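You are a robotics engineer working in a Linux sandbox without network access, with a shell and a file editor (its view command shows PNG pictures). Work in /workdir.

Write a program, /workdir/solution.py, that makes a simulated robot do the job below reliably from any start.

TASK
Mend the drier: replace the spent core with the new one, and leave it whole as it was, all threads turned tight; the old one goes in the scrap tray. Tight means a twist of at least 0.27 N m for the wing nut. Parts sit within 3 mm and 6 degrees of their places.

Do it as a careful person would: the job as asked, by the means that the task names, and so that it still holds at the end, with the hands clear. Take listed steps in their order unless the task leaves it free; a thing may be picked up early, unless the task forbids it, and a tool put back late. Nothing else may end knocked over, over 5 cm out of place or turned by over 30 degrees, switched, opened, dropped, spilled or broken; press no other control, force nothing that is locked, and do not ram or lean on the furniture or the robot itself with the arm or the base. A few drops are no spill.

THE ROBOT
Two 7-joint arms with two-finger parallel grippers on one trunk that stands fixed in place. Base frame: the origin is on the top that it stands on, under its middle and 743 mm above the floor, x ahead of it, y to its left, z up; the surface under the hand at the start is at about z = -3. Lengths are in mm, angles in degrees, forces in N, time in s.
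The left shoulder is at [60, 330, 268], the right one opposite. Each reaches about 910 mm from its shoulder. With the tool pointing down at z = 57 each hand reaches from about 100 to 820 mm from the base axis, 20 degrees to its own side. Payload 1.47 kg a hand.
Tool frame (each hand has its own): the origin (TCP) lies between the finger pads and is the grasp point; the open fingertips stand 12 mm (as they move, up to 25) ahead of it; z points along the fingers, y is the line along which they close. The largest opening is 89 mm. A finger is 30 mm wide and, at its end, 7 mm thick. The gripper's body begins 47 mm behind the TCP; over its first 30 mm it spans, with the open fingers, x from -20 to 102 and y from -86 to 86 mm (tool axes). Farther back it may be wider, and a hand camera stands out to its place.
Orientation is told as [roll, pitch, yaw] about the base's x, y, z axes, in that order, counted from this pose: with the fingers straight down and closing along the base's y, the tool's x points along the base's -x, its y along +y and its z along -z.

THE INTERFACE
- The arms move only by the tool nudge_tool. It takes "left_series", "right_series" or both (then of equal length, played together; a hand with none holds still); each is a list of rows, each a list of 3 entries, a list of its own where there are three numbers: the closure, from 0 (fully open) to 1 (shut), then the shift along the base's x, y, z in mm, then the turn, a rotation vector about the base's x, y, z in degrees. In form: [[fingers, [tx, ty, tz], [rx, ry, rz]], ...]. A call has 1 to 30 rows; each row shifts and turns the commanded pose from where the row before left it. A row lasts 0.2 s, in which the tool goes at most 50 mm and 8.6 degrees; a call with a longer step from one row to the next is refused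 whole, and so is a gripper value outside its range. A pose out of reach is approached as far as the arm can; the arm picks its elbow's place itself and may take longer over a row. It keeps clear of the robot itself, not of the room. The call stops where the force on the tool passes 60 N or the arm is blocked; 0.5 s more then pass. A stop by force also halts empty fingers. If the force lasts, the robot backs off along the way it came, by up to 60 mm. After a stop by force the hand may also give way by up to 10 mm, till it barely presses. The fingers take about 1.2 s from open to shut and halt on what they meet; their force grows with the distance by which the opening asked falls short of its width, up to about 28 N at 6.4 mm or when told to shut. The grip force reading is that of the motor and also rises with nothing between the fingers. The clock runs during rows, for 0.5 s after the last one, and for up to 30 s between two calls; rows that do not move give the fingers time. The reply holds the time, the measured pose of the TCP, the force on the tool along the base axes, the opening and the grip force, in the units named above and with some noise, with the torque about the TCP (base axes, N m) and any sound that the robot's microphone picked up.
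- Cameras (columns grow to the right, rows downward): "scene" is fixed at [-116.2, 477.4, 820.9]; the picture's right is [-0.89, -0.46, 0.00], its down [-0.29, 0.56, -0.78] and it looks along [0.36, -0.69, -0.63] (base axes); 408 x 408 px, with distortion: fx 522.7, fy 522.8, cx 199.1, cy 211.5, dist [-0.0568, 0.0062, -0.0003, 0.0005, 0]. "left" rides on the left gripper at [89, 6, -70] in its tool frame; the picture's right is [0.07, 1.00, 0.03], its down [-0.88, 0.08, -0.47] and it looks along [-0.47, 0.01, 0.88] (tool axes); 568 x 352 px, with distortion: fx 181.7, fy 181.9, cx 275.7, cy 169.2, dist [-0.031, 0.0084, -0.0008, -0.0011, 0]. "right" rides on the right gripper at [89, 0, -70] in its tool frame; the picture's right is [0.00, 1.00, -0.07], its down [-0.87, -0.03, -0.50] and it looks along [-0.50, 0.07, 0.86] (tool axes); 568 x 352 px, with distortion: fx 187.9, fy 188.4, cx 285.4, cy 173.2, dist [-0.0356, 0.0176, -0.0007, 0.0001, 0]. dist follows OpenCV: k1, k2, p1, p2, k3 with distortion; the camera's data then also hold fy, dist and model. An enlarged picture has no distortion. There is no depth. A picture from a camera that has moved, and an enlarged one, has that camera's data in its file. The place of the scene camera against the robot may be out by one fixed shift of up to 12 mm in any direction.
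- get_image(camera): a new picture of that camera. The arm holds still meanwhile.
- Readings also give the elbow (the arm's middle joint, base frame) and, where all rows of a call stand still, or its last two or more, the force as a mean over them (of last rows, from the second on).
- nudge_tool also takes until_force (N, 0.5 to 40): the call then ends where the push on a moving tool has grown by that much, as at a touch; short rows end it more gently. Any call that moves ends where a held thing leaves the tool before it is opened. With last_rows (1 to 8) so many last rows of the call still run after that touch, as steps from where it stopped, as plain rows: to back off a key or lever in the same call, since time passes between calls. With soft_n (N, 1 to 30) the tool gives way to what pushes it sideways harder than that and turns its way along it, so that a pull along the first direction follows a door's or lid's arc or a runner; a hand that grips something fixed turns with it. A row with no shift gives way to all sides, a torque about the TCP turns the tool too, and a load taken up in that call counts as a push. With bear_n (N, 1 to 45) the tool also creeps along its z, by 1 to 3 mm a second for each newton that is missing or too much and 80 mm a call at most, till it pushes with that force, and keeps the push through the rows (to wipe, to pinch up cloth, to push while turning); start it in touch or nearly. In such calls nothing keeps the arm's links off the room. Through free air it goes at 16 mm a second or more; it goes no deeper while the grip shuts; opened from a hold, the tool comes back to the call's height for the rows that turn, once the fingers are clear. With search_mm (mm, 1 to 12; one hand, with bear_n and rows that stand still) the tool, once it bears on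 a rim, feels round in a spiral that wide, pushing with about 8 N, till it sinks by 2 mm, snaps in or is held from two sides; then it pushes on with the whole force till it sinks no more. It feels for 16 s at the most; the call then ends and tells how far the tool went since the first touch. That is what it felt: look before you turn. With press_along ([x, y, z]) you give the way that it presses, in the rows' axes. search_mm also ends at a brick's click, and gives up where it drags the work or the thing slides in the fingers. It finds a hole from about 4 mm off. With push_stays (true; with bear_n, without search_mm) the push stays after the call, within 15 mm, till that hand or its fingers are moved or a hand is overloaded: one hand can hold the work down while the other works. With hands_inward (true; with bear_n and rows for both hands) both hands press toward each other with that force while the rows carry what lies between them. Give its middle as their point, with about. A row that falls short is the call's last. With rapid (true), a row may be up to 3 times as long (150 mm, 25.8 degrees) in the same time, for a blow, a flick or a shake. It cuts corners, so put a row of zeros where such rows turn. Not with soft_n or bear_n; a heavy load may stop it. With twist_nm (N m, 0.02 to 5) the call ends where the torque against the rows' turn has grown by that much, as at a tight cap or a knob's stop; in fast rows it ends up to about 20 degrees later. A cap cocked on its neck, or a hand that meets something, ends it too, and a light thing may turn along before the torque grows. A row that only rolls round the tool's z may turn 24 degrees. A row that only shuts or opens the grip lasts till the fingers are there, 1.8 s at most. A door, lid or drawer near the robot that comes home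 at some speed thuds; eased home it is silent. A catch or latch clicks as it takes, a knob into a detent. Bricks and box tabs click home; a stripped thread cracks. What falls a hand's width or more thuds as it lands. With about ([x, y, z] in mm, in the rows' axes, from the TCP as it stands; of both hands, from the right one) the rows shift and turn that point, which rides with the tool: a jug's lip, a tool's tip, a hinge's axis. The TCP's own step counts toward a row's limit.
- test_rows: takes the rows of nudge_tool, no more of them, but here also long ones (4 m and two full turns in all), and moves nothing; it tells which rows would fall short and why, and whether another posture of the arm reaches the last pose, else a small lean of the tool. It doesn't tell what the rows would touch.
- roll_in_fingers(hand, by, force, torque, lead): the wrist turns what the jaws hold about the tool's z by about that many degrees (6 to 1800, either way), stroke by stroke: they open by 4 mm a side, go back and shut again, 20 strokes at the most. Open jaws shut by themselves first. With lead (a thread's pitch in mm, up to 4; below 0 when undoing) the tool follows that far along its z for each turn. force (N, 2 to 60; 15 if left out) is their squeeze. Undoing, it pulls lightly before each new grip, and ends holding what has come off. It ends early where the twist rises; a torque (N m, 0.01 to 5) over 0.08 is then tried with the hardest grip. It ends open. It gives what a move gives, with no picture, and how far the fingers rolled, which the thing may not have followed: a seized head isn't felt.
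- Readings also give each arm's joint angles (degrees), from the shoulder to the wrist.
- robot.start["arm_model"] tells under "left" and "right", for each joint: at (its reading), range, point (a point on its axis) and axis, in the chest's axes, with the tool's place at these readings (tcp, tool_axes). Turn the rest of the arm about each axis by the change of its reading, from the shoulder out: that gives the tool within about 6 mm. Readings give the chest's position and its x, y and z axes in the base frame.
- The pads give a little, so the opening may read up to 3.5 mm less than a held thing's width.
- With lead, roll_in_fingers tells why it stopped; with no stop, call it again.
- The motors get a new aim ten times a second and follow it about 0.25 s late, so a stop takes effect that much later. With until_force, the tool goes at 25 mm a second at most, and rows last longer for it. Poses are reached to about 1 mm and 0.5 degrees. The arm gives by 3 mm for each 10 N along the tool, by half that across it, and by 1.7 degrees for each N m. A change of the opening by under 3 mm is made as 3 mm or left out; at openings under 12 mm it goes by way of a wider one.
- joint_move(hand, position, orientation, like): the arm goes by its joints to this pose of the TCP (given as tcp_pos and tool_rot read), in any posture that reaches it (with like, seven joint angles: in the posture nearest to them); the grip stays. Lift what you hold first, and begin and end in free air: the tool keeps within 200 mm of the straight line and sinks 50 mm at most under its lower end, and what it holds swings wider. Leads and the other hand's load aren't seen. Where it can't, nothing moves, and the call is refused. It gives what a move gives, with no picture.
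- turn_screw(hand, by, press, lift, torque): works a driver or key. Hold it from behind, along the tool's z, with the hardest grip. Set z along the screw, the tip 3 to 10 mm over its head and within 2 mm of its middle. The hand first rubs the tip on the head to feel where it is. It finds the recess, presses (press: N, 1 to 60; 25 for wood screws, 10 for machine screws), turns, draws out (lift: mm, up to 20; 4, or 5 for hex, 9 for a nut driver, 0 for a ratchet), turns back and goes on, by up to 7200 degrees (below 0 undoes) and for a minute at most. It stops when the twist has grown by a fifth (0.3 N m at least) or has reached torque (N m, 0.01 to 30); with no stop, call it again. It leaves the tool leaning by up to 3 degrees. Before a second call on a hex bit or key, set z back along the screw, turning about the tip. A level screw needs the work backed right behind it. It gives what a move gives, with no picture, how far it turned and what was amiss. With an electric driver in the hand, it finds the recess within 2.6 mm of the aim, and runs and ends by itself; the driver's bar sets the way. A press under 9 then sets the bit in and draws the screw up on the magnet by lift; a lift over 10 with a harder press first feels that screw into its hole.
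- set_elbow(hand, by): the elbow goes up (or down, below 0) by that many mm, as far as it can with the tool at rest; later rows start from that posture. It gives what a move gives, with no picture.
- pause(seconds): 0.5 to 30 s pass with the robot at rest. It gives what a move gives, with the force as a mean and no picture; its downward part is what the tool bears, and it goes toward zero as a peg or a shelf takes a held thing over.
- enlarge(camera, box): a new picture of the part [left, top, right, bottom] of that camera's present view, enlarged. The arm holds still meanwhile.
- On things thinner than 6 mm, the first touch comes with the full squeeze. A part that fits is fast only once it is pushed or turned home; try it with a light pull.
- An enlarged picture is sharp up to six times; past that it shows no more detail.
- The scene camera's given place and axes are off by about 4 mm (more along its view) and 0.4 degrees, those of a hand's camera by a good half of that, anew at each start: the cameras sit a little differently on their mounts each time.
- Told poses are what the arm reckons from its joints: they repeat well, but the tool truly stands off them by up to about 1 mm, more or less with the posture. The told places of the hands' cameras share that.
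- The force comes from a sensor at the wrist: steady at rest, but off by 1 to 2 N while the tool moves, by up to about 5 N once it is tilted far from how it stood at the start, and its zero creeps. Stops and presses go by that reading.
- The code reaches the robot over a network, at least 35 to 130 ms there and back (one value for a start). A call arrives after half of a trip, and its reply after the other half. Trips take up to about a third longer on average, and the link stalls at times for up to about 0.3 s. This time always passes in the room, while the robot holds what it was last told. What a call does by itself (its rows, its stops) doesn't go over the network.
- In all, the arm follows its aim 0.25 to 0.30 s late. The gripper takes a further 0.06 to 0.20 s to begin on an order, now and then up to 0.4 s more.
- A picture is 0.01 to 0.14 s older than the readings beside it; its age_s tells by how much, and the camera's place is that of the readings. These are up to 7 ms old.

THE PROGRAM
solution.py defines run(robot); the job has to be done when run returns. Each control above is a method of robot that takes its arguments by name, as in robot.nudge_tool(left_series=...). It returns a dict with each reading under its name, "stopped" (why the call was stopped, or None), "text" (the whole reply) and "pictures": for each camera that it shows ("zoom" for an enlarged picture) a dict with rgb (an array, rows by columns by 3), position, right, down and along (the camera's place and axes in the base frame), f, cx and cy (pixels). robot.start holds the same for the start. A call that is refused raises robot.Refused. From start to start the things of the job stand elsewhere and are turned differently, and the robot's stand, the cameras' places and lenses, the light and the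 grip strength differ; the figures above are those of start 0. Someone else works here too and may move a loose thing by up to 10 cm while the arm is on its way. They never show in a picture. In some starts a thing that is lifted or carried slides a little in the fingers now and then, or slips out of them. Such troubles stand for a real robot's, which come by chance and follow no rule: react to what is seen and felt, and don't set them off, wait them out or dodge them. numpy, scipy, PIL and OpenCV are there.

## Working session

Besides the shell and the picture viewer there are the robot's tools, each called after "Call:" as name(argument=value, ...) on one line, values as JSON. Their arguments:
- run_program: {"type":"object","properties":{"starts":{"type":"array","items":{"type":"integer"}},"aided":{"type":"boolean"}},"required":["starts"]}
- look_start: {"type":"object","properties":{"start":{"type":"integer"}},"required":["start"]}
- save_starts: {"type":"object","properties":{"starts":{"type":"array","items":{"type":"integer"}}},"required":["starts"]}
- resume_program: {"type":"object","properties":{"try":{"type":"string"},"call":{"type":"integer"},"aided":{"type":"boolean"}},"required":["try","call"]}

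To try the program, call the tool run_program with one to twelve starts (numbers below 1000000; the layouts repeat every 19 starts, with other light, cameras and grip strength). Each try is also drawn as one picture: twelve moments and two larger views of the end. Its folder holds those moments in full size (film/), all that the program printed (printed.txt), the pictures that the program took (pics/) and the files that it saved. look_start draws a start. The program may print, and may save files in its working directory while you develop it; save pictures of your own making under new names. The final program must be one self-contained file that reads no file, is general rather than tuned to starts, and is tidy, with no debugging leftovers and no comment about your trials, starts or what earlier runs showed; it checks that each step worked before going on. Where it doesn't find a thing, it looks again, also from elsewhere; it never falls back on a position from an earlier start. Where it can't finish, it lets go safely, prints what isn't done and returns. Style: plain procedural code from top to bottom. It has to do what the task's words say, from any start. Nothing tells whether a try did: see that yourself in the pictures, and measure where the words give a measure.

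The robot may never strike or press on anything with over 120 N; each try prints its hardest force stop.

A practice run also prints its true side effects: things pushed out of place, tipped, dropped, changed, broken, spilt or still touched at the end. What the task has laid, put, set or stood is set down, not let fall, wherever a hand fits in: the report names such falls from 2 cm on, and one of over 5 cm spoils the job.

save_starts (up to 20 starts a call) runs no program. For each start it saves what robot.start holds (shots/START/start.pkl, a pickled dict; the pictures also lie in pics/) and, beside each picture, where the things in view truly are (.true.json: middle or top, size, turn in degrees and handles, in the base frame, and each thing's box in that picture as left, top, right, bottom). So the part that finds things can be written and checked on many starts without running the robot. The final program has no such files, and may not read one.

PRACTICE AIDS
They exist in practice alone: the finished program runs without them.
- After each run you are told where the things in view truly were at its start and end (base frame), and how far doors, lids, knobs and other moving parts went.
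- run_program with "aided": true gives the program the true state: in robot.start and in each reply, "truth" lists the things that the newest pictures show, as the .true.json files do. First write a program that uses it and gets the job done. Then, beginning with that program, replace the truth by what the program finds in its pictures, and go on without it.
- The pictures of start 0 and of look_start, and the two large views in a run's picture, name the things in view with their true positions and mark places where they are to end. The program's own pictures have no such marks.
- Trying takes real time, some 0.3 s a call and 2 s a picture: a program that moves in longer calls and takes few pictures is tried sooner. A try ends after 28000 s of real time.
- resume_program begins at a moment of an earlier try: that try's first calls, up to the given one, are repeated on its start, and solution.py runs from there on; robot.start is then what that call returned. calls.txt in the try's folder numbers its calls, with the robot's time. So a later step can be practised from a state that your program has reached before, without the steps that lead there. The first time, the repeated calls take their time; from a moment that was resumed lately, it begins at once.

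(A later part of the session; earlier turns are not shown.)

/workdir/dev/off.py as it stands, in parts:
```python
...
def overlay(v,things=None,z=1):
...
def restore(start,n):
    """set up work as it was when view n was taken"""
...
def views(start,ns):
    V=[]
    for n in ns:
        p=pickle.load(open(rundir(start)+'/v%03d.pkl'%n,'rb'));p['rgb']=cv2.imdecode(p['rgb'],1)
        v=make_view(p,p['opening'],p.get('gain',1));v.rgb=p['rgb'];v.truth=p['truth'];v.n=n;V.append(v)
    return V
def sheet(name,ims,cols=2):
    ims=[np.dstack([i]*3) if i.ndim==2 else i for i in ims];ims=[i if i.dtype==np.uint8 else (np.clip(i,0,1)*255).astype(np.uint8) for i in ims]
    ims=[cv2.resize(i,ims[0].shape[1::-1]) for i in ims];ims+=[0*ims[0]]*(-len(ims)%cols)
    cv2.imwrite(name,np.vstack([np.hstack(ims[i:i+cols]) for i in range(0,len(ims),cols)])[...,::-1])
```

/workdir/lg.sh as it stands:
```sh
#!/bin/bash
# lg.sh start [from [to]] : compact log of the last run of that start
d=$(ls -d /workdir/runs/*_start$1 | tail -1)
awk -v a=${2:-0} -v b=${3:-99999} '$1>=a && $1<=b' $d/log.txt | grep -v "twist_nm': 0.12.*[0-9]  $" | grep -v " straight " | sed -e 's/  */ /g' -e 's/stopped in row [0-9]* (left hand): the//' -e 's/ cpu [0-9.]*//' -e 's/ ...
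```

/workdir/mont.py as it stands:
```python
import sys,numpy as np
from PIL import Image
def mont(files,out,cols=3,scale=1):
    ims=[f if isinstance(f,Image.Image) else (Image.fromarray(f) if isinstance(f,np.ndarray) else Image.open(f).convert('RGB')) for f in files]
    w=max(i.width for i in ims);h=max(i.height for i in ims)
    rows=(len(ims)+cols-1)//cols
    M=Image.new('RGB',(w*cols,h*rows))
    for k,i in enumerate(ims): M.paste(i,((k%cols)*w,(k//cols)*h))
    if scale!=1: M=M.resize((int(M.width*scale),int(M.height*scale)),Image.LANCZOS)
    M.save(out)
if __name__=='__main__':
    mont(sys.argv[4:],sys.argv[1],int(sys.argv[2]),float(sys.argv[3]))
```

Call:
run_program(starts=[304,305,306,307,308,309,310,311,312,313,314,315], aided=true)

```text
start 304: the program ran to its end; ended at 1445 s after 1379 calls; force stops 0; side effects: none; picture: runs/021_start304/film.png
truly, at the start (base frame, mm): new core middle [240.0, -201.0, 40.0], turned 95.0 degrees; drier shell middle [255.0, -23.0, 113.0], turned -87.0 degrees; wing nut middle [252.0, 40.0, 174.0], turned -100.0 degrees; wing nut middle [259.0, -85.0, 173.0], turned -148.0 degrees; scrap tray top [348.0, 160.0, 1.0], turned -83.0 degrees; scrap tray middle [348.0, 160.0, 14.0], turned -83.0 degrees
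truly, at the end (base frame, mm): drier shell middle [256.0, -23.0, 113.0], turned 93.0 degrees; wing nut middle [252.0, 39.0, 172.0], turned -22.0 degrees; wing nut middle [259.0, -85.0, 172.0], turned -141.0 degrees; spent core middle [347.0, 162.0, 44.0], turned -80.0 degrees; scrap tray top [348.0, 160.0, 1.0], turned -83.0 degrees; scrap tray middle [348.0, 160.0, 14.0], turned -83.0 degrees
Mishap: the shell has slipped.
Mishap: the hand has fallen short of its target.
Mishap: the hand has fallen short of its target.
Mishap: the hand has fallen short of its target.
Mishap: the hand has fallen short of its target.
Mishap: the hand has fallen short of its target.
Mishap: the hand has fallen short of its target.
Mishap: the hand has fallen short of its target.
Mishap: the hand has fallen short of its target.
Mishap: the wing nut has slipped.
The drier is mended.

start 305: the program ran to its end; ended at 1065 s after 655 calls; force stops 0; side effects: none; picture: runs/021_start305/film.png
truly, at the start (base frame, mm): new core middle [63.0, -168.0, 39.0], turned -174.0 degrees; drier shell middle [167.0, -75.0, 110.0], turned -84.0 degrees; wing nut middle [161.0, -15.0, 167.0], turned -84.0 degrees; wing nut middle [173.0, -135.0, 167.0], turned -84.0 degrees; scrap tray top [312.0, 83.0, 1.0], turned -92.0 degrees; leaflet middle [433.0, -306.0, 126.0], turned -80.0 degrees; scrap tray middle [312.0, 83.0, 15.0], turned -92.0 degrees
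truly, at the end (base frame, mm): drier shell middle [167.0, -76.0, 110.0], turned -84.0 degrees; wing nut middle [161.0, -15.0, 167.0], turned 13.0 degrees; wing nut middle [173.0, -135.0, 167.0], turned 167.0 degrees; spent core middle [312.0, 82.0, 43.0], turned -80.0 degrees; scrap tray top [312.0, 83.0, 1.0], turned -92.0 degrees; leaflet middle [433.0, -306.0, 126.0], turned -80.0 degrees
The drier is mended.

start 306: the program ran to its end; ended at 1100 s after 714 calls; force stops 0; side effects: none; picture: runs/021_start306/film.png
truly, at the start (base frame, mm): new core middle [382.0, -66.0, 36.0], turned 81.0 degrees; drier shell middle [266.0, -28.0, 109.0], turned -97.0 degrees; wing nut middle [273.0, 33.0, 166.0], turned -97.0 degrees; wing nut middle [259.0, -89.0, 166.0], turned -97.0 degrees; scrap tray top [356.0, 223.0, -2.0], turned -102.0 degrees
truly, at the end (base frame, mm): drier shell middle [265.0, -29.0, 109.0], turned -97.0 degrees; wing nut middle [273.0, 33.0, 166.0], turned 3.0 degrees; wing nut middle [259.0, -89.0, 166.0], turned -47.0 degrees; spent core middle [353.0, 221.0, 40.0], turned -80.0 degrees; leaflet middle [436.0, -455.0, 123.0], turned -81.0 degrees
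Mishap: the spring plate is not where it was.
The drier is mended.

start 307: the program ran to its end; ended at 1183 s after 770 calls; force stops 0; side effects: none; picture: runs/021_start307/film.png
truly, at the start (base frame, mm): new core middle [333.0, -217.0, 39.0], turned -5.0 degrees; drier shell middle [347.0, -80.0, 110.0], turned -83.0 degrees; wing nut middle [340.0, -21.0, 167.0], turned -65.0 degrees; wing nut middle [354.0, -140.0, 166.0], turned -83.0 degrees; scrap tray top [431.0, 183.0, 2.0], turned -74.0 degrees; scrap tray middle [431.0, 183.0, 15.0], turned -74.0 degrees
truly, at the end (base frame, mm): drier shell middle [348.0, -81.0, 110.0], turned -83.0 degrees; wing nut middle [340.0, -21.0, 166.0], turned 178.0 degrees; wing nut middle [354.0, -140.0, 166.0], turned 118.0 degrees; spent core middle [431.0, 184.0, 43.0], turned -80.0 degrees; scrap tray top [431.0, 183.0, 2.0], turned -74.0 degrees
Mishap: the spring plate is not where it was.
The drier is mended.

start 308: the program ran to its end; ended at 1098 s after 738 calls; force stops 0; side effects: none; picture: runs/021_start308/film.png
truly, at the start (base frame, mm): new core middle [450.0, 45.0, 33.0], turned 167.0 degrees; drier shell middle [335.0, -53.0, 103.0], turned -86.0 degrees; wing nut middle [331.0, 7.0, 160.0], turned 7.0 degrees; wing nut middle [340.0, -113.0, 160.0], turned -86.0 degrees; scrap tray top [228.0, 129.0, -5.0], turned -40.0 degrees; scrap tray middle [228.0, 129.0, 9.0], turned -40.0 degrees; leaflet middle [564.0, -341.0, 122.0], turned -96.0 degrees
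truly, at the end (base frame, mm): drier shell middle [336.0, -53.0, 103.0], turned -86.0 degrees; wing nut middle [331.0, 7.0, 160.0], turned 131.0 degrees; wing nut middle [340.0, -113.0, 160.0], turned -113.0 degrees; spent core middle [230.0, 128.0, 37.0], turned -80.0 degrees; scrap tray top [228.0, 129.0, -5.0], turned -40.0 degrees; scrap tray middle [228.0, 129.0, 10.0], turned -40.0 degrees
Mishap: the spring plate is not where it was.
The drier is mended.

start 309: the program ran to its end; ended at 986 s after 636 calls; force stops 0; side effects: none; picture: runs/021_start309/film.png
truly, at the start (base frame, mm): new core middle [121.0, -25.0, 34.0], turned 81.0 degrees; drier shell middle [278.0, -36.0, 106.0], turned -86.0 degrees; wing nut middle [274.0, 25.0, 166.0], turned -102.0 degrees; wing nut middle [282.0, -98.0, 166.0], turned 42.0 degrees; scrap tray top [304.0, 218.0, -5.0], turned -71.0 degrees; leaflet middle [534.0, -202.0, 126.0], turned -76.0 degrees; scrap tray middle [304.0, 218.0, 9.0], turned -71.0 degrees
truly, at the end (base frame, mm): drier shell middle [278.0, -37.0, 106.0], turned -87.0 degrees; wing nut middle [274.0, 25.0, 164.0], turned 42.0 degrees; wing nut middle [282.0, -98.0, 164.0], turned -178.0 degrees; spent core middle [307.0, 218.0, 38.0], turned -80.0 degrees; scrap tray top [304.0, 218.0, -5.0], turned -71.0 degrees; leaflet middle [534.0, -202.0, 126.0], turned -76.0 degrees
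The drier is mended.

start 310: the program ran to its end; ended at 959 s after 636 calls; force stops 0; side effects: none; picture: runs/021_start310/film.png
truly, at the start (base frame, mm): new core middle [260.0, -168.0, 37.0], turned 17.0 degrees; drier shell middle [306.0, -5.0, 108.0], turned -96.0 degrees; wing nut middle [312.0, 55.0, 165.0], turned -96.0 degrees; wing nut middle [300.0, -65.0, 166.0], turned -81.0 degrees; scrap tray top [249.0, 299.0, 0.0], turned -90.0 degrees; leaflet middle [542.0, -288.0, 126.0], turned -90.0 degrees
truly, at the end (base frame, mm): drier shell middle [307.0, -5.0, 108.0], turned -96.0 degrees; wing nut middle [312.0, 55.0, 165.0], turned 136.0 degrees; wing nut middle [300.0, -65.0, 165.0], turned -95.0 degrees; spent core middle [247.0, 296.0, 41.0], turned -80.0 degrees; scrap tray top [249.0, 299.0, 0.0], turned -90.0 degrees
The drier is mended.

start 311: the program ran to its end; ended at 1151 s after 767 calls; force stops 0; side effects: none; picture: runs/021_start311/film.png
truly, at the start (base frame, mm): new core middle [124.0, -155.0, 38.0], turned 23.0 degrees; drier shell middle [275.0, -88.0, 108.0], turned -90.0 degrees; wing nut middle [275.0, -29.0, 166.0], turned 35.0 degrees; wing nut middle [275.0, -148.0, 164.0], turned -90.0 degrees; scrap tray top [199.0, 151.0, 1.0], turned -137.0 degrees; leaflet middle [506.0, -259.0, 133.0], turned -100.0 degrees; scrap tray middle [199.0, 151.0, 14.0], turned -137.0 degrees
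truly, at the end (base frame, mm): drier shell middle [276.0, -89.0, 108.0], turned -90.0 degrees; wing nut middle [275.0, -29.0, 164.0], turned -72.0 degrees; wing nut middle [275.0, -148.0, 164.0], turned 76.0 degrees; spent core middle [197.0, 150.0, 42.0], turned -80.0 degrees; scrap tray top [199.0, 151.0, 1.0], turned -137.0 degrees
Mishap: the spring plate is not where it was.
Mishap: the wing nut has slipped.
The drier is mended.

start 312: the program ran to its end; ended at 962 s after 619 calls; force stops 0; side effects: none; picture: runs/021_start312/film.png
truly, at the start (base frame, mm): new core middle [201.0, -180.0, 30.0], turned -115.0 degrees; drier shell middle [303.0, -58.0, 97.0], turned -97.0 degrees; wing nut middle [310.0, -2.0, 151.0], turned -158.0 degrees; wing nut middle [296.0, -115.0, 152.0], turned 122.0 degrees; scrap tray top [396.0, 209.0, -5.0], turned -101.0 degrees; scrap tray middle [396.0, 209.0, 8.0], turned -101.0 degrees; leaflet middle [431.0, -481.0, 118.0], turned -115.0 degrees
truly, at the end (base frame, mm): drier shell middle [304.0, -59.0, 97.0], turned -97.0 degrees; wing nut middle [310.0, -2.0, 151.0], turned 140.0 degrees; wing nut middle [296.0, -115.0, 150.0], turned -91.0 degrees; spent core middle [397.0, 208.0, 34.0], turned -81.0 degrees; scrap tray top [396.0, 209.0, -5.0], turned -101.0 degrees; leaflet middle [431.0, -481.0, 118.0], turned -115.0 degrees
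The drier is mended.

start 313: the program ran to its end; ended at 970 s after 604 calls; force stops 0; side effects: none; picture: runs/021_start313/film.png
truly, at the start (base frame, mm): new core middle [83.0, -137.0, 38.0], turned 137.0 degrees; drier shell middle [245.0, -89.0, 108.0], turned -89.0 degrees; wing nut middle [244.0, -30.0, 164.0], turned -157.0 degrees; wing nut middle [245.0, -148.0, 163.0], turned -89.0 degrees; scrap tray top [213.0, 185.0, 1.0], turned -39.0 degrees; leaflet middle [466.0, -427.0, 132.0], turned -100.0 degrees
truly, at the end (base frame, mm): drier shell middle [245.0, -90.0, 108.0], turned -89.0 degrees; wing nut middle [244.0, -30.0, 163.0], turned 83.0 degrees; wing nut middle [245.0, -148.0, 163.0], turned 84.0 degrees; spent core middle [213.0, 184.0, 42.0], turned -80.0 degrees; scrap tray top [213.0, 185.0, 1.0], turned -39.0 degrees
The drier is mended.

start 314: the program ran to its end; ended at 1155 s after 763 calls; force stops 0; side effects: none; picture: runs/021_start314/film.png
truly, at the start (base frame, mm): new core middle [46.0, -218.0, 39.0], turned -98.0 degrees; drier shell middle [152.0, -111.0, 110.0], turned -97.0 degrees; wing nut middle [159.0, -52.0, 166.0], turned -97.0 degrees; wing nut middle [144.0, -171.0, 168.0], turned 113.0 degrees; scrap tray top [138.0, 148.0, 1.0], turned -66.0 degrees; leaflet middle [380.0, -367.0, 124.0], turned -117.0 degrees
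truly, at the end (base frame, mm): drier shell middle [152.0, -112.0, 110.0], turned -97.0 degrees; wing nut middle [159.0, -52.0, 166.0], turned -58.0 degrees; wing nut middle [144.0, -171.0, 166.0], turned -76.0 degrees; spent core middle [140.0, 143.0, 43.0], turned -100.0 degrees; scrap tray top [138.0, 147.0, 1.0], turned -66.0 degrees; leaflet middle [380.0, -367.0, 124.0], turned -117.0 degrees
Mishap: there is no room to set down the new core.
The drier is mended.

start 315: the program ran to its end; ended at 990 s after 652 calls; force stops 0; side effects: none; picture: runs/021_start315/film.png
truly, at the start (base frame, mm): new core middle [96.0, -220.0, 30.0], turned -114.0 degrees; drier shell middle [245.0, -95.0, 95.0], turned -93.0 degrees; wing nut middle [249.0, -40.0, 146.0], turned -93.0 degrees; wing nut middle [242.0, -150.0, 148.0], turned -27.0 degrees; scrap tray top [304.0, 161.0, -4.0], turned -90.0 degrees; scrap tray middle [304.0, 161.0, 10.0], turned -90.0 degrees
truly, at the end (base frame, mm): drier shell middle [246.0, -95.0, 95.0], turned -93.0 degrees; wing nut middle [249.0, -40.0, 146.0], turned -143.0 degrees; wing nut middle [242.0, -150.0, 146.0], turned 123.0 degrees; spent core middle [305.0, 160.0, 34.0], turned -80.0 degrees; scrap tray top [304.0, 161.0, -4.0], turned -90.0 degrees; leaflet middle [457.0, -477.0, 125.0], turned -93.0 degrees
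The drier is mended.
```

```bash
cd /workdir && W=190 ./lg.sh 304 300 900 | grep -v "until_force" | head -90
```

```text
 329.3 look_in_hand -> True wing nut [130.3 -50.6 30.2] foot 17.0 yaw -99.9 tilt 0.1 | true [130, -51, 31] foot 18.0 yaw 80.0 tilt 1 v29-29 grip [0.6 0. 40.2] [-0.5 0. ] q 0.64 l 0.09 c198
 331.5 lower_onto -> None wing nut [130. -50. 7.7] foot -5.4 yaw -100.0 tilt 0.0 | true [130, -51, 31] foot 18.0 yaw 80.0 tilt 1 v28-29 c199
 331.5 tool [130.3 -51. 36.2] yaw -100 lean [-0.5 0.2] wrist 135 w 5.3
 333.1 take_nut_off -> None wing nut [130. -50. 7.7] foot -5.4 yaw -100.0 tilt 0.0 | true [130, -51, 31] foot 18.0 yaw 80.0 tilt 1 v28-29 c200
 346.3 identify -> 0.3 wing nut [130.2 -50.4 9.1] foot -4.1 yaw -99.8 tilt 0.1 | true [131, -51, 10] foot -3.0 yaw 80.0 tilt 0 v30-32 q 0.87 l 0.35 c210
 356.8 still_there -> True shell [254.8 -22.2 114.3] foot 38.2 yaw 93.1 tilt 0.1 | true [255, -23, 113] foot 40.0 yaw -87.0 tilt 0 v34-34 q 0.74 l 0.23 c215
 363.2 pick -> None shell [254.8 -22.2 114.3] foot 38.2 yaw 93.1 tilt 0.1 | true [255, -23, 113] foot 40.0 yaw -87.0 tilt 0 v33-34 c220
 363.2 tool [254.5 -22.8 186.2] yaw 3 lean [0.1 0.4] wrist -112 w 23.8
 371.6 identify -> 0.0 new core [238.8 -199.4 37.8] foot -5.4 yaw 2.7 tilt 0.6 | true [240, -201, 40] foot -3.0 yaw 95.0 tilt 0 v35-35 q 0.48 l 0.02 c223
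 371.6 look_in_hand -> True shell [400.2 -169.4 80.2] foot 4.1 yaw 99.8 tilt 0.5 | true [400, -170, 79] foot 5.0 yaw -80.0 tilt 0 v36-36 grip [-0.2 1.1 160.4] [-0.2 -0.5] q 0.80 l 0.20 c224
 373.7 lower_onto -> None shell [400. -170. 70.7] foot -5.4 yaw 100.0 tilt 0.0 | true [400, -170, 79] foot 5.0 yaw -80.0 tilt 0 v35-36 c225
 373.7 tool [400.1 -170. 155.6] yaw 10 lean [-0.2 -0.1] wrist -125 w 23.8
 383.8 identify -> 0.28 shell [400.5 -170. 70.9] foot -5.2 yaw 99.7 tilt 0.2 | true [401, -171, 70] foot -3.0 yaw -80.0 tilt 0 v37-38 q 0.89 l 0.31 c234
 391.7 identify -> 0.3 spring plate [254.7 -22.2 131.9] foot 115.9 yaw 93.7 tilt 0.3 | true [255, -23, 134] foot 117.0 yaw -87.0 tilt 0 v39-40 q 0.74 l 0.40 c241
 395.2 identify -> 0.0 new core [238.8 -199.4 37.8] foot -5.4 yaw 2.7 tilt 0.6 | true [240, -201, 40] foot -3.0 yaw 95.0 tilt 0 v41-41 q 0.51 l 0.01 c244
 397.6 still_there -> True spring plate [254.7 -22.1 131.9] foot 115.9 yaw 94.2 tilt 0.3 | true [255, -23, 134] foot 117.0 yaw -87.0 tilt 0 v42-42 q 0.73 l 0.34 c246
 403.3 pick -> None spring plate [254.7 -22.1 131.9] foot 115.9 yaw 94.2 tilt 0.3 | true [255, -23, 134] foot 117.0 yaw -87.0 tilt 0 v41-42 c251
 403.3 tool [254.6 -22.7 157. ] yaw 64 lean [0.5 -0.1] wrist -55 w 27.7
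 408.1 look_in_hand -> True spring plate [129.4 39.4 31.4] foot 15.3 yaw 99.8 tilt 0.1 | true [130, 40, 36] foot 18.0 yaw -81.0 tilt 0 v44-44 grip [0.5 0.1 42.5] [-0.2 0. ] q 0.44 l 0.19 c25
 410.5 lower_onto -> None spring plate [130. 40. 10.7] foot -5.4 yaw 100.0 tilt 0.0 | true [130, 40, 36] foot 18.0 yaw -81.0 tilt 0 v43-44 c256
 410.5 tool [129.9 38.9 36.3] yaw 70 lean [0.3 -0.1] wrist -36 w 27.7
 423.8 identify -> 0.19 spent core [254.3 -22. 80.8] foot 37.6 yaw 93.6 tilt 0.6 | true [255, -23, 83] foot 40.0 yaw -87.0 tilt 0 v45-46 q 0.74 l 0.26 c265
 426.1 identify -> 0.0 scrap tray [346.8 161.7 11.8] foot -5.0 yaw 7.0 tilt 0.0 | true [348, 160, 14] foot -3.0 yaw -83.0 tilt 0 v47-47 q 0.22 l 0.01 c268
 433.9 identify -> 0.3 spring plate [129.8 39.8 11.4] foot -4.7 yaw 99.9 tilt 0.3 | true [130, 39, 14] foot -3.0 yaw -80.0 tilt 0 v48-49 q 0.74 l 0.41 c274
 438.6 identify -> 0.0 new core [238.8 -199.4 37.8] foot -5.4 yaw 2.7 tilt 0.6 | true [240, -201, 40] foot -3.0 yaw 95.0 tilt 0 v50-50 q 0.30 l 0.01 c277
 438.6 identify -> 0.0 shell [400.5 -170. 70.9] foot -5.2 yaw 99.7 tilt 0.2 | true [401, -171, 70] foot -3.0 yaw -80.0 tilt 0 v50-50 q 0.19 l 0.01 c277
 440.7 still_there -> True spent core [254.7 -22.1 80.8] foot 37.6 yaw 93.5 tilt 0.6 | true [255, -23, 83] foot 40.0 yaw -87.0 tilt 0 v51-51 q 0.79 l 0.23 c279
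 446.8 pick -> None spent core [254.7 -22.1 80.8] foot 37.6 yaw 93.5 tilt 0.6 | true [255, -23, 83] foot 40.0 yaw -87.0 tilt 0 v50-51 c283
 446.8 tool [254.5 -22.6 116.7] yaw 124 lean [0.6 -0.2] wrist 6 w 53.1
 453.5 look_in_hand -> True spent core [347. 161.4 88.5] foot 45.3 yaw 99.8 tilt 0.5 | true [347, 161, 89] foot 44.0 yaw -80.0 tilt 2 v53-53 grip [0.9 0.3 77.1] [-0.3 -0.4] q 0.67 l 0.20 c28
 456.9 lower_onto -> None spent core [346.8 161.7 41.8] foot -1.4 yaw 100.0 tilt 0.0 | true [347, 161, 89] foot 44.0 yaw -80.0 tilt 2 v52-53 c288
 456.9 tool [346.6 162.2 77.8] yaw 130 lean [0.1 -0.2] wrist -16 w 53.1
 464.8 identify -> 0.28 spent core [346.7 162. 41.9] foot -1.3 yaw 100.1 tilt 0.2 | true [347, 162, 44] foot 1.0 yaw -80.0 tilt 0 v54-55 q 0.76 l 0.36 c296
 468.5 identify -> 0.0 shell [400.5 -170. 70.9] foot -5.2 yaw 99.7 tilt 0.2 | true [401, -171, 70] foot -3.0 yaw -80.0 tilt 0 v56-56 q 0.36 l 0.05 c299
 470.1 identify -> 0.0 shell [400.5 -170. 70.9] foot -5.2 yaw 99.7 tilt 0.2 | true [401, -171, 70] foot -3.0 yaw -80.0 tilt 0 v57-57 q 0.25 l 0.01 c301
 471.9 still_there -> True new core [238.3 -199.5 37.8] foot -5.4 yaw 2.9 tilt 0.6 | true [240, -201, 40] foot -3.0 yaw 95.0 tilt 0 v58-58 q 0.70 l 0.23 c303
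 479.5 pick -> None new core [238.3 -199.5 37.8] foot -5.4 yaw 2.9 tilt 0.6 | true [240, -201, 40] foot -3.0 yaw 95.0 tilt 0 v56-58 c309
 479.5 tool [238. -199.9 73.4] yaw 173 lean [0.3 -0.1] wrist 74 w 54.8
 484.8 look_in_hand -> True new core [255.9 -22.2 112.1] foot 68.9 yaw -41.7 tilt 0.3 | true [256, -23, 113] foot 70.0 yaw 47.0 tilt 0 v59-59 grip [0.6 -0.2 78.3] [0.3 0.1] q 0.67 l 0.23 c31
 487.9 lower_onto -> None new core [254.8 -22.1 81. ] foot 37.8 yaw -41.8 tilt 0.0 | true [256, -23, 113] foot 70.0 yaw 47.0 tilt 0 v59-59 c314
 487.9 tool [254. -21.5 117.5] yaw 128 lean [-0.2 0.1] wrist 8 w 54.5
 498.3 identify -> 0.25 new core [254.8 -22.7 80.9] foot 37.7 yaw -41.6 tilt 0.9 | true [255, -23, 83] foot 40.0 yaw 47.0 tilt 0 v60-61 q 0.71 l 0.35 c323
 502.3 identify -> 0.0 scrap tray [346.8 161.7 11.8] foot -5.0 yaw 7.0 tilt 0.0 | true [348, 160, 14] foot -3.0 yaw -83.0 tilt 0 v62-62 q 0.39 l 0.01 c326
 503.9 identify -> 0.0 scrap tray [346.8 161.7 11.8] foot -5.0 yaw 7.0 tilt 0.0 | true [348, 160, 14] foot -3.0 yaw -83.0 tilt 0 v63-63 q 0.21 l 0.00 c328
 505.8 still_there -> True spring plate [129.7 39.4 11.4] foot -4.7 yaw 99.8 tilt 0.3 | true [130, 39, 14] foot -3.0 yaw -80.0 tilt 0 v64-64 q 0.73 l 0.32 c330
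 511.8 pick -> None spring plate [129.7 39.4 11.4] foot -4.7 yaw 99.8 tilt 0.3 | true [130, 39, 14] foot -3.0 yaw -80.0 tilt 0 v62-64 c335
 511.8 tool [129.7 39.7 35.8] yaw -120 lean [-0.2 0.1] wrist 132 w 27.7
 515.2 look_in_hand -> True spring plate [255.2 -24. 151.6] foot 135.6 yaw 93.2 tilt 0.7 | true [256, -24, 154] foot 137.0 yaw -87.0 tilt 0 v65-65 grip [-0.8 0. 40.1] [0.6 0.4] q 0.71 l 0.19
 518.0 lower_onto -> None spring plate [255. -23.4 131.5] foot 115.4 yaw 93.2 tilt 0.0 | true [256, -24, 154] foot 137.0 yaw -87.0 tilt 0 v65-65 c340
 518.0 tool [254.8 -23.3 156.1] yaw -127 lean [0.1 -0.5] wrist 114 w 27.7
 525.7 identify -> 0.3 spring plate [255. -23.2 132.2] foot 116.1 yaw 93.3 tilt 0.1 | true [255, -24, 134] foot 117.0 yaw -88.0 tilt 0 v66-67 q 0.76 l 0.40 c348
 534.4 still_there -> True shell [400.6 -170.2 70.9] foot -5.2 yaw 99.8 tilt 0.1 | true [401, -171, 70] foot -3.0 yaw -80.0 tilt 0 v69-69 q 0.82 l 0.23 c353
 539.5 pick -> None shell [400.6 -170.2 70.9] foot -5.2 yaw 99.8 tilt 0.1 | true [401, -171, 70] foot -3.0 yaw -80.0 tilt 0 v68-69 c356
 539.5 tool [400.7 -169.9 142.8] yaw -170 lean [-0.4 0.1] wrist 63 w 23.8
 541.5 . {} [361.5, -129.3, 239.2] -172.0 F [-0.1, -0.3, -0.1] Tz -0.02 w 0.0 the held thing left the tool; the comman 
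 545.3 PRINT Mishap: the shell has slipped.
 589.6 identify -> 0.3 shell [359.1 -204.4 27.9] foot 26.4 yaw -135.8 tilt 88.9 | true [361, -207, 33] foot -30.0 yaw -136.0 tilt 89 v74-75 q 0.86 l 0.35 c376
 598.0 identify -> 0.2 shell [360.2 -205. 31.4] foot 29.5 yaw -135.6 tilt 88.6 | true [361, -207, 33] foot -30.0 yaw -136.0 tilt 89 v76-77 q 0.66 l 0.30 c382
 598.0 hunt -> True shell [360.2 -205. 31.4] foot 29.5 yaw -135.6 tilt 88.6 | true [361, -207, 33] foot -30.0 yaw -136.0 tilt 89 v70-77 c382
 605.5 identify -> 0.23 scrap tray [346.8 161.8 11.1] foot -5.5 yaw 7.0 tilt 0.0 | true [348, 160, 14] foot -3.0 yaw -83.0 tilt 0 v78-79 q 0.71 l 0.33 c388
 610.4 identify -> 0.27 spent core [346.7 162.2 41.9] foot -1.3 yaw 100.4 tilt 0.6 | true [347, 162, 44] foot 1.0 yaw -80.0 tilt 0 v80-81 q 0.82 l 0.34 c394
 617.2 identify -> 0.32 spring plate [254.8 -23.1 132. ] foot 115.9 yaw 93.7 tilt 0.3 | true [255, -24, 134] foot 117.0 yaw -88.0 tilt 0 v82-83 q 0.78 l 0.40 c400
 627.0 identify -> 0.31 wing nut [399.8 -51.1 9.8] foot -3.4 yaw -119.4 tilt 0.3 | true [400, -51, 10] foot -3.0 yaw 61.0 tilt 0 v85-86 q 0.83 l 0.38 c409
 637.0 identify -> 0.31 wing nut [130.1 -50.2 9. ] foot -4.1 yaw -99.7 tilt 0.1 | true [131, -51, 10] foot -3.0 yaw 80.0 tilt 0 v87-88 q 0.82 l 0.38 c417
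 644.7 still_there -> True shell [358.9 -205.6 31.4] foot 29.5 yaw -135.7 tilt 88.6 | true [361, -207, 33] foot -30.0 yaw -136.0 tilt 89 v89-89 q 0.75 l 0.21 c421
 653.2 pick -> None shell [358.9 -205.6 31.4] foot 29.5 yaw -135.7 tilt 88.6 | true [361, -207, 33] foot -30.0 yaw -136.0 tilt 89 v89-89 c427
 653.2 tool [363.2 -210.1 35.9] yaw -46 lean [0.2 -0.2] wrist -159 w 69.6
 653.2 x left hand would fall short: row 5, 6, 7, 8 (row 5: the arm is stretched; short by 6.0 mm and 3.0 degrees; no clear posture reaches
 659.0 elbow [257.8, 109.1, 293.3] [43.1, 76.3, 29.5, 58.0, 35.3, 111.2, -130.2]
 659.0 look_in_hand -> True shell [131.4 -185.1 91.8] foot 15.7 yaw -80.3 tilt 0.6 | true [132, -185, 90] foot 16.0 yaw -80.0 tilt 1 v90-90 grip [-70.7 0.3 4.4] [57.3 -0.2] q 0.80 l 0.17 c43
 661.4 lower_onto -> None shell [130. -185. 70.7] foot -5.4 yaw -80.0 tilt 0.0 | true [132, -185, 90] foot 16.0 yaw -80.0 tilt 1 v90-90 c432
 661.4 tool [134.5 -185.5 66.6] yaw -12 lean [18.7 87. ] wrist -131 w 69.6
 662.8 x left hand would fall short: row 1 (row 1: the arm is stretched; short by 6.0 mm and 0.0 degrees; another posture of the arm reache
 662.8 x left hand would fall short: row 1 (row 1: the arm is stretched; short by 6.0 mm and 0.0 degrees; another posture of the arm reache
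 662.8 x left hand would fall short: row 1, 5, 6, 7, 8, 9, 10, 11, 12 (row 1: the arm is stretched; short by 6.0 mm and 0.0 degrees; no cle
 662.8 x left hand would fall short: row 1 (row 1: the arm is stretched; short by 6.0 mm and 0.0 degrees; another posture of the arm reache
 662.8 x left hand would fall short: row 1 (row 1: the arm is stretched; short by 6.0 mm and 0.0 degrees; another posture of the arm reache
 670.8 elbow [225.9, 95.0, 192.0] [48.7, 96.4, 34.6, 21.2, 31.8, 125.5, -120.7]
 670.8 PRINT Mishap: the hand has fallen short of its target.
 670.8 x left hand would fall short: row 1 (row 1: the arm is stretched; short by 7.0 mm and 0.0 degrees; another posture of the arm reache
 670.8 x left hand would fall short: row 1 (row 1: the arm is stretched; short by 7.0 mm and 0.0 degrees; another posture of the arm reache
 670.8 x left hand would fall short: row 1 (row 1: the arm is stretched; short by 7.0 mm and 0.0 degrees; another posture of the arm reache
 670.8 x left hand would fall short: row 1, 5, 6, 7, 8, 9, 10, 11, 12, 13 (row 1: the arm is stretched; short by 7.0 mm and 0.0 degrees; no
 670.8 x left hand would fall short: row 1 (row 1: the arm is stretched; short by 7.0 mm and 0.0 degrees; another posture of the arm reache
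 670.8 x left hand would fall short: row 1 (row 1: the arm is stretched; short by 7.0 mm and 0.0 degrees; another posture of the arm reache
 677.7 PRINT Mishap: the hand has fallen short of its target.
 677.7 x left hand would fall short: row 1 (row 1: the arm is stretched; short by 7.0 mm and 0.0 degrees; another posture of the arm reache
 677.7 x left hand would fall short: row 1 (row 1: the arm is stretched; short by 7.0 mm and 0.0 degrees; another posture of the arm reache
 677.7 x left hand would fall short: row 1, 5, 6, 7, 8, 9, 10 (row 1: the arm is stretched; short by 7.0 mm and 0.0 degrees; no clear postu
 677.7 x left hand would fall short: row 1 (row 1: the arm is stretched; short by 7.0 mm and 0.0 degrees; another posture of the arm reache
```

```bash
cd /workdir && for s in 306 307 308 311; do W=170 ./lg.sh $s | grep -E "MOVED|PRINT" ; echo; done; W=190 ./lg.sh 314 | grep -B12 -A3 "no room" | head -40
```

```text
 519.7 MOVED spring plate [[145.0, -4.0, 10.0]] [77.0, -45.0, 10.0] -41.0 0
 519.7 PRINT Mishap: the spring plate is not where it was.
1097.2 PRINT The drier is mended.

 518.6 MOVED spring plate [[490.0, 10.0, 14.0]] [499.0, -64.0, 14.0] -81.0 0
 520.4 MOVED spring plate [[499.0, -64.0, 14.0]] [501.0, -80.0, 14.0] -81.0 0
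 520.4 PRINT Mishap: the spring plate is not where it was.
 897.8 MOVED wing nut [[294.0, 101.0, 10.0], [354.0, -140.0, 174.0]] [354.0, -140.0, 165.0] 119.0 0
1178.3 PRINT The drier is mended.

 508.5 MOVED spring plate [[146.0, -20.0, 7.0]] [117.0, 21.0, 7.0] -99.0 0
 510.4 MOVED spring plate [[117.0, 21.0, 7.0]] [99.0, 46.0, 7.0] -98.0 0
 510.4 PRINT Mishap: the spring plate is not where it was.
1094.7 PRINT The drier is mended.

 489.1 MOVED spring plate [[461.0, 55.0, 13.0]] [504.0, 88.0, 13.0] -139.0 0
 491.1 MOVED spring plate [[504.0, 88.0, 13.0]] [536.0, 112.0, 13.0] -138.0 0
 491.1 PRINT Mishap: the spring plate is not where it was.
 686.6 PRINT Mishap: the wing nut has slipped.
1148.0 PRINT The drier is mended.

 468.3 identify -> 0.29 spring plate [295.2 -65.4 12.8] foot -2.6 yaw 39.5 tilt 0.5 | true [295, -64, 14] foot -3.0 yaw -140.0 tilt 0 v46-47 q 0.73 l 0.39 c296
 474.8 still_there -> True spent core [151.8 -112.3 80. ] foot 38.6 yaw 83.2 tilt 0.4 | true [152, -111, 80] foot 39.0 yaw -97.0 tilt 0 v49-49 q 0.79 l 0.20 c301
 480.8 pick -> None spent core [151.8 -112.3 80. ] foot 38.6 yaw 83.2 tilt 0.4 | true [152, -111, 80] foot 39.0 yaw -97.0 tilt 0 v48-49 c305
 480.8 tool [151.9 -112.4 115.4] yaw 114 lean [0.3 0.1] wrist 14 w 51.2
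 488.0 look_in_hand -> True spent core [140. 143.2 87.5] foot 46.1 yaw 80.2 tilt 0.6 | true [140, 143, 87] foot 45.0 yaw -100.0 tilt 0 v51-51 grip [-0.3 -0.2 75.7] [0.4 0.2] q 0.72 l 0.22 c3
 491.4 . {'until_force': 5} [140.5, 142.5, 78.0] 110.5 F [0.0, 0.6, -0.6] Tz -0.01 w 51.2 the force on the tool changed by as much 
 491.4 lower_onto -> None spent core [139.9 142.3 43.2] foot 1.8 yaw 80.0 tilt 0.0 | true [140, 143, 87] foot 45.0 yaw -100.0 tilt 0 v50-51 c310
 491.4 tool [140.5 142.5 78. ] yaw 110 lean [-0.2 0.2] wrist -8 w 51.2
 505.3 identify -> 0.34 spent core [140. 142.2 42.5] foot 1.1 yaw 79.5 tilt 0.1 | true [140, 143, 43] foot 1.0 yaw -100.0 tilt 0 v52-53 q 0.79 l 0.43 c320
 523.1 still_there -> True new core [45.7 -219.4 39.3] foot -2.0 yaw -0.5 tilt 1.1 | true [46, -218, 39] foot -3.0 yaw -98.0 tilt 0 v56-56 q 0.73 l 0.23 c328
 528.7 pick -> None new core [45.7 -219.4 39.3] foot -2.0 yaw -0.5 tilt 1.1 | true [46, -218, 39] foot -3.0 yaw -98.0 tilt 0 v54-56 c331
 528.7 tool [48.6 -210.3 79.2] yaw -111 lean [-23.5 8. ] wrist 158 w 52.8
 528.7 PRINT Mishap: there is no room to set down the new core.
 539.5 look_in_hand -> True new core [218.8 23.7 59.8] foot 18.4 yaw -0.0 tilt 0.6 | true [219, 26, 60] foot 18.0 yaw -98.0 tilt 1 v57-57 grip [24.2 -0.2 78.8] [-22.9 0.3] q 0.73 l 0.21 c335
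 541.5 . {'until_force': 5} [222.2, 33.1, 79.8] -109.9 F [-0.7, 0.7, -1.9] Tz 0.04 w 52.8 the force on the tool changed by as much 
 541.5 lower_onto -> None new core [220. 25. 39.] foot -2.4 yaw 0.0 tilt 0.0 | true [219, 26, 60] foot 18.0 yaw -98.0 tilt 1 v57-57 c336
```

```bash
cd /workdir && awk '$1>=661 && $1<=780' runs/021_start304/log.txt | grep -v " x " | cut -c1-200 | head -40; grep " x " runs/021_start304/log.txt | sed -n '2p;4p' | cut -c1-400; grep -n "" runs/021_start304/calls.txt | sed -n '425,436p' | cut -c1-200; grep -v test_rows runs/021_start304/calls.txt | awk 'NR>330' | grep -E " (66[0-9]|67[0-9])\.[0-9]" | cut -c1-220 | head
```

```text
 661.4   . {'until_force': 14} [134.5, -185.5, 66.6] -15.6 F [0.0, -1.0, -1.7] Tz -0.24 w 69.6 the force on the tool changed by as much 
 661.4  lower_onto -> None shell [ 130.  -185.    70.7] foot -5.4 yaw -80.0 tilt 0.0 | true [132, -185, 90] foot 16.0 yaw -80.0 tilt 1 v90-90   c432 cpu 1.3
 661.4    tool [ 134.5 -185.5   66.6] yaw -12 lean [18.7 87. ] wrist -131 w 69.6
 670.8  elbow [225.9, 95.0, 192.0] [48.7, 96.4, 34.6, 21.2, 31.8, 125.5, -120.7]
 670.8  PRINT Mishap: the hand has fallen short of its target.
 677.7  PRINT Mishap: the hand has fallen short of its target.
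 685.1  PRINT Mishap: the hand has fallen short of its target.
 692.4  PRINT Mishap: the hand has fallen short of its target.
 699.5  PRINT Mishap: the hand has fallen short of its target.
 706.9  PRINT Mishap: the hand has fallen short of its target.
 714.2  PRINT Mishap: the hand has fallen short of its target.
 721.8  PRINT Mishap: the hand has fallen short of its target.
 736.3  straight [42.3, 14.1, 43.9, 106.4, -10.9, 63.8, 120.0] [79.5, 10.4, 3.1, 106.6, -0.6, 63.0, 112.7] 
 740.8  identify -> 0.27 shell [ 131.7 -184.2   70.8] foot -5.3 yaw -80.3 tilt 0.3 | true [132, -185, 70] foot -3.0 yaw -80.0 tilt 0 v91-92  q 0.87 l 0.32 c894 cpu 0.3
 746.0  straight [57.0, -25.9, -25.8, 148.7, -13.0, 55.3, -78.9] [32.3, -23.3, -2.3, 148.9, -0.7, 54.1, -89.1] 
 749.2  identify -> 0.23 scrap tray [347.  159.5  10.4] foot -7.2 yaw 7.1 tilt 0.0 | true [348, 160, 14] foot -3.0 yaw -83.0 tilt 0 v93-94  q 0.72 l 0.32 c901 cpu 0.4
 754.4  identify -> 0.28 spent core [346.5 162.   42. ] foot -1.2 yaw 100.3 tilt 0.5 | true [347, 162, 44] foot 1.0 yaw -80.0 tilt 0 v95-96  q 0.81 l 0.35 c907 cpu 0.1
 763.3  straight [37.5, -12.6, 22.3, 131.9, 5.5, 59.9, -3.7] [57.8, -11.7, 3.2, 132.0, 0.7, 59.7, 0.3] 
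 763.3  identify -> 0.31 spring plate [254.9 -23.1 132.4] foot 116.3 yaw 93.8 tilt 0.2 | true [255, -24, 134] foot 117.0 yaw -88.0 tilt 0 v97-98  q 0.76 l 0.41 c914 cpu 0.1
 772.6  identify -> 0.31 wing nut [399.9 -50.8   8.9] foot -4.3 yaw -119.4 tilt 0.1 | true [400, -51, 10] foot -3.0 yaw 61.0 tilt 0 v100-101  q 0.88 l 0.36 c922 cpu 0.3
 662.8  x left hand would fall short: row 1 (row 1: the arm is stretched; short by 6.0 mm and 0.0 degrees; another posture of the arm reache
 662.8  x left hand would fall short: row 1, 5, 6, 7, 8, 9, 10, 11, 12 (row 1: the arm is stretched; short by 6.0 mm and 0.0 degrees; no cle
425:425 650.5 s nudge_tool
426:426 651.3 s nudge_tool
427:427 653.2 s nudge_tool
428:428 654.2 s test_rows
429:429 654.4 s test_rows
430:430 659.0 s nudge_tool
431:431 659.1 s enlarge
432:432 661.4 s nudge_tool
433:433 662.8 s nudge_tool
434:434 663.0 s test_rows
435:435 663.1 s test_rows
436:436 663.1 s test_rows
432 661.4 s nudge_tool
433 662.8 s nudge_tool
492 670.8 s nudge_tool
548 677.7 s nudge_tool
```

View /workdir/runs/021_start304/film.png

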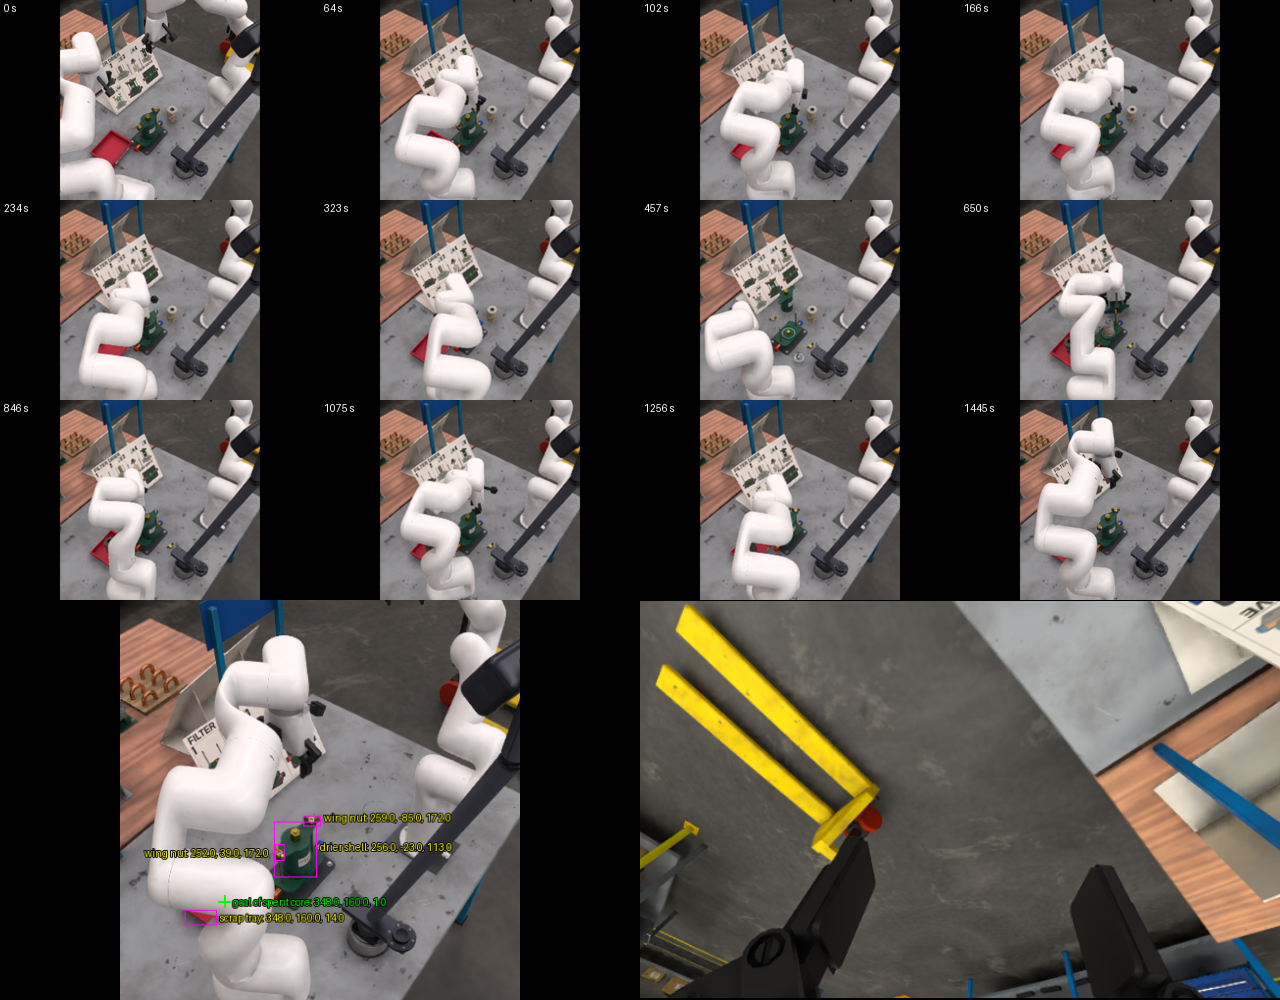

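```bash
cd /workdir && cat > dev/h9.py <<'EOF'
exec(open('/workdir/dev/off.py').read())
restore('021_start304',20)
V=views('021_start304',[6,8,10,12,76,77])
sheet('/tmp/b.png',[overlay(v,[]) for v in V],2)
EOF
python3 dev/h9.py
```

```text
(no output)
```

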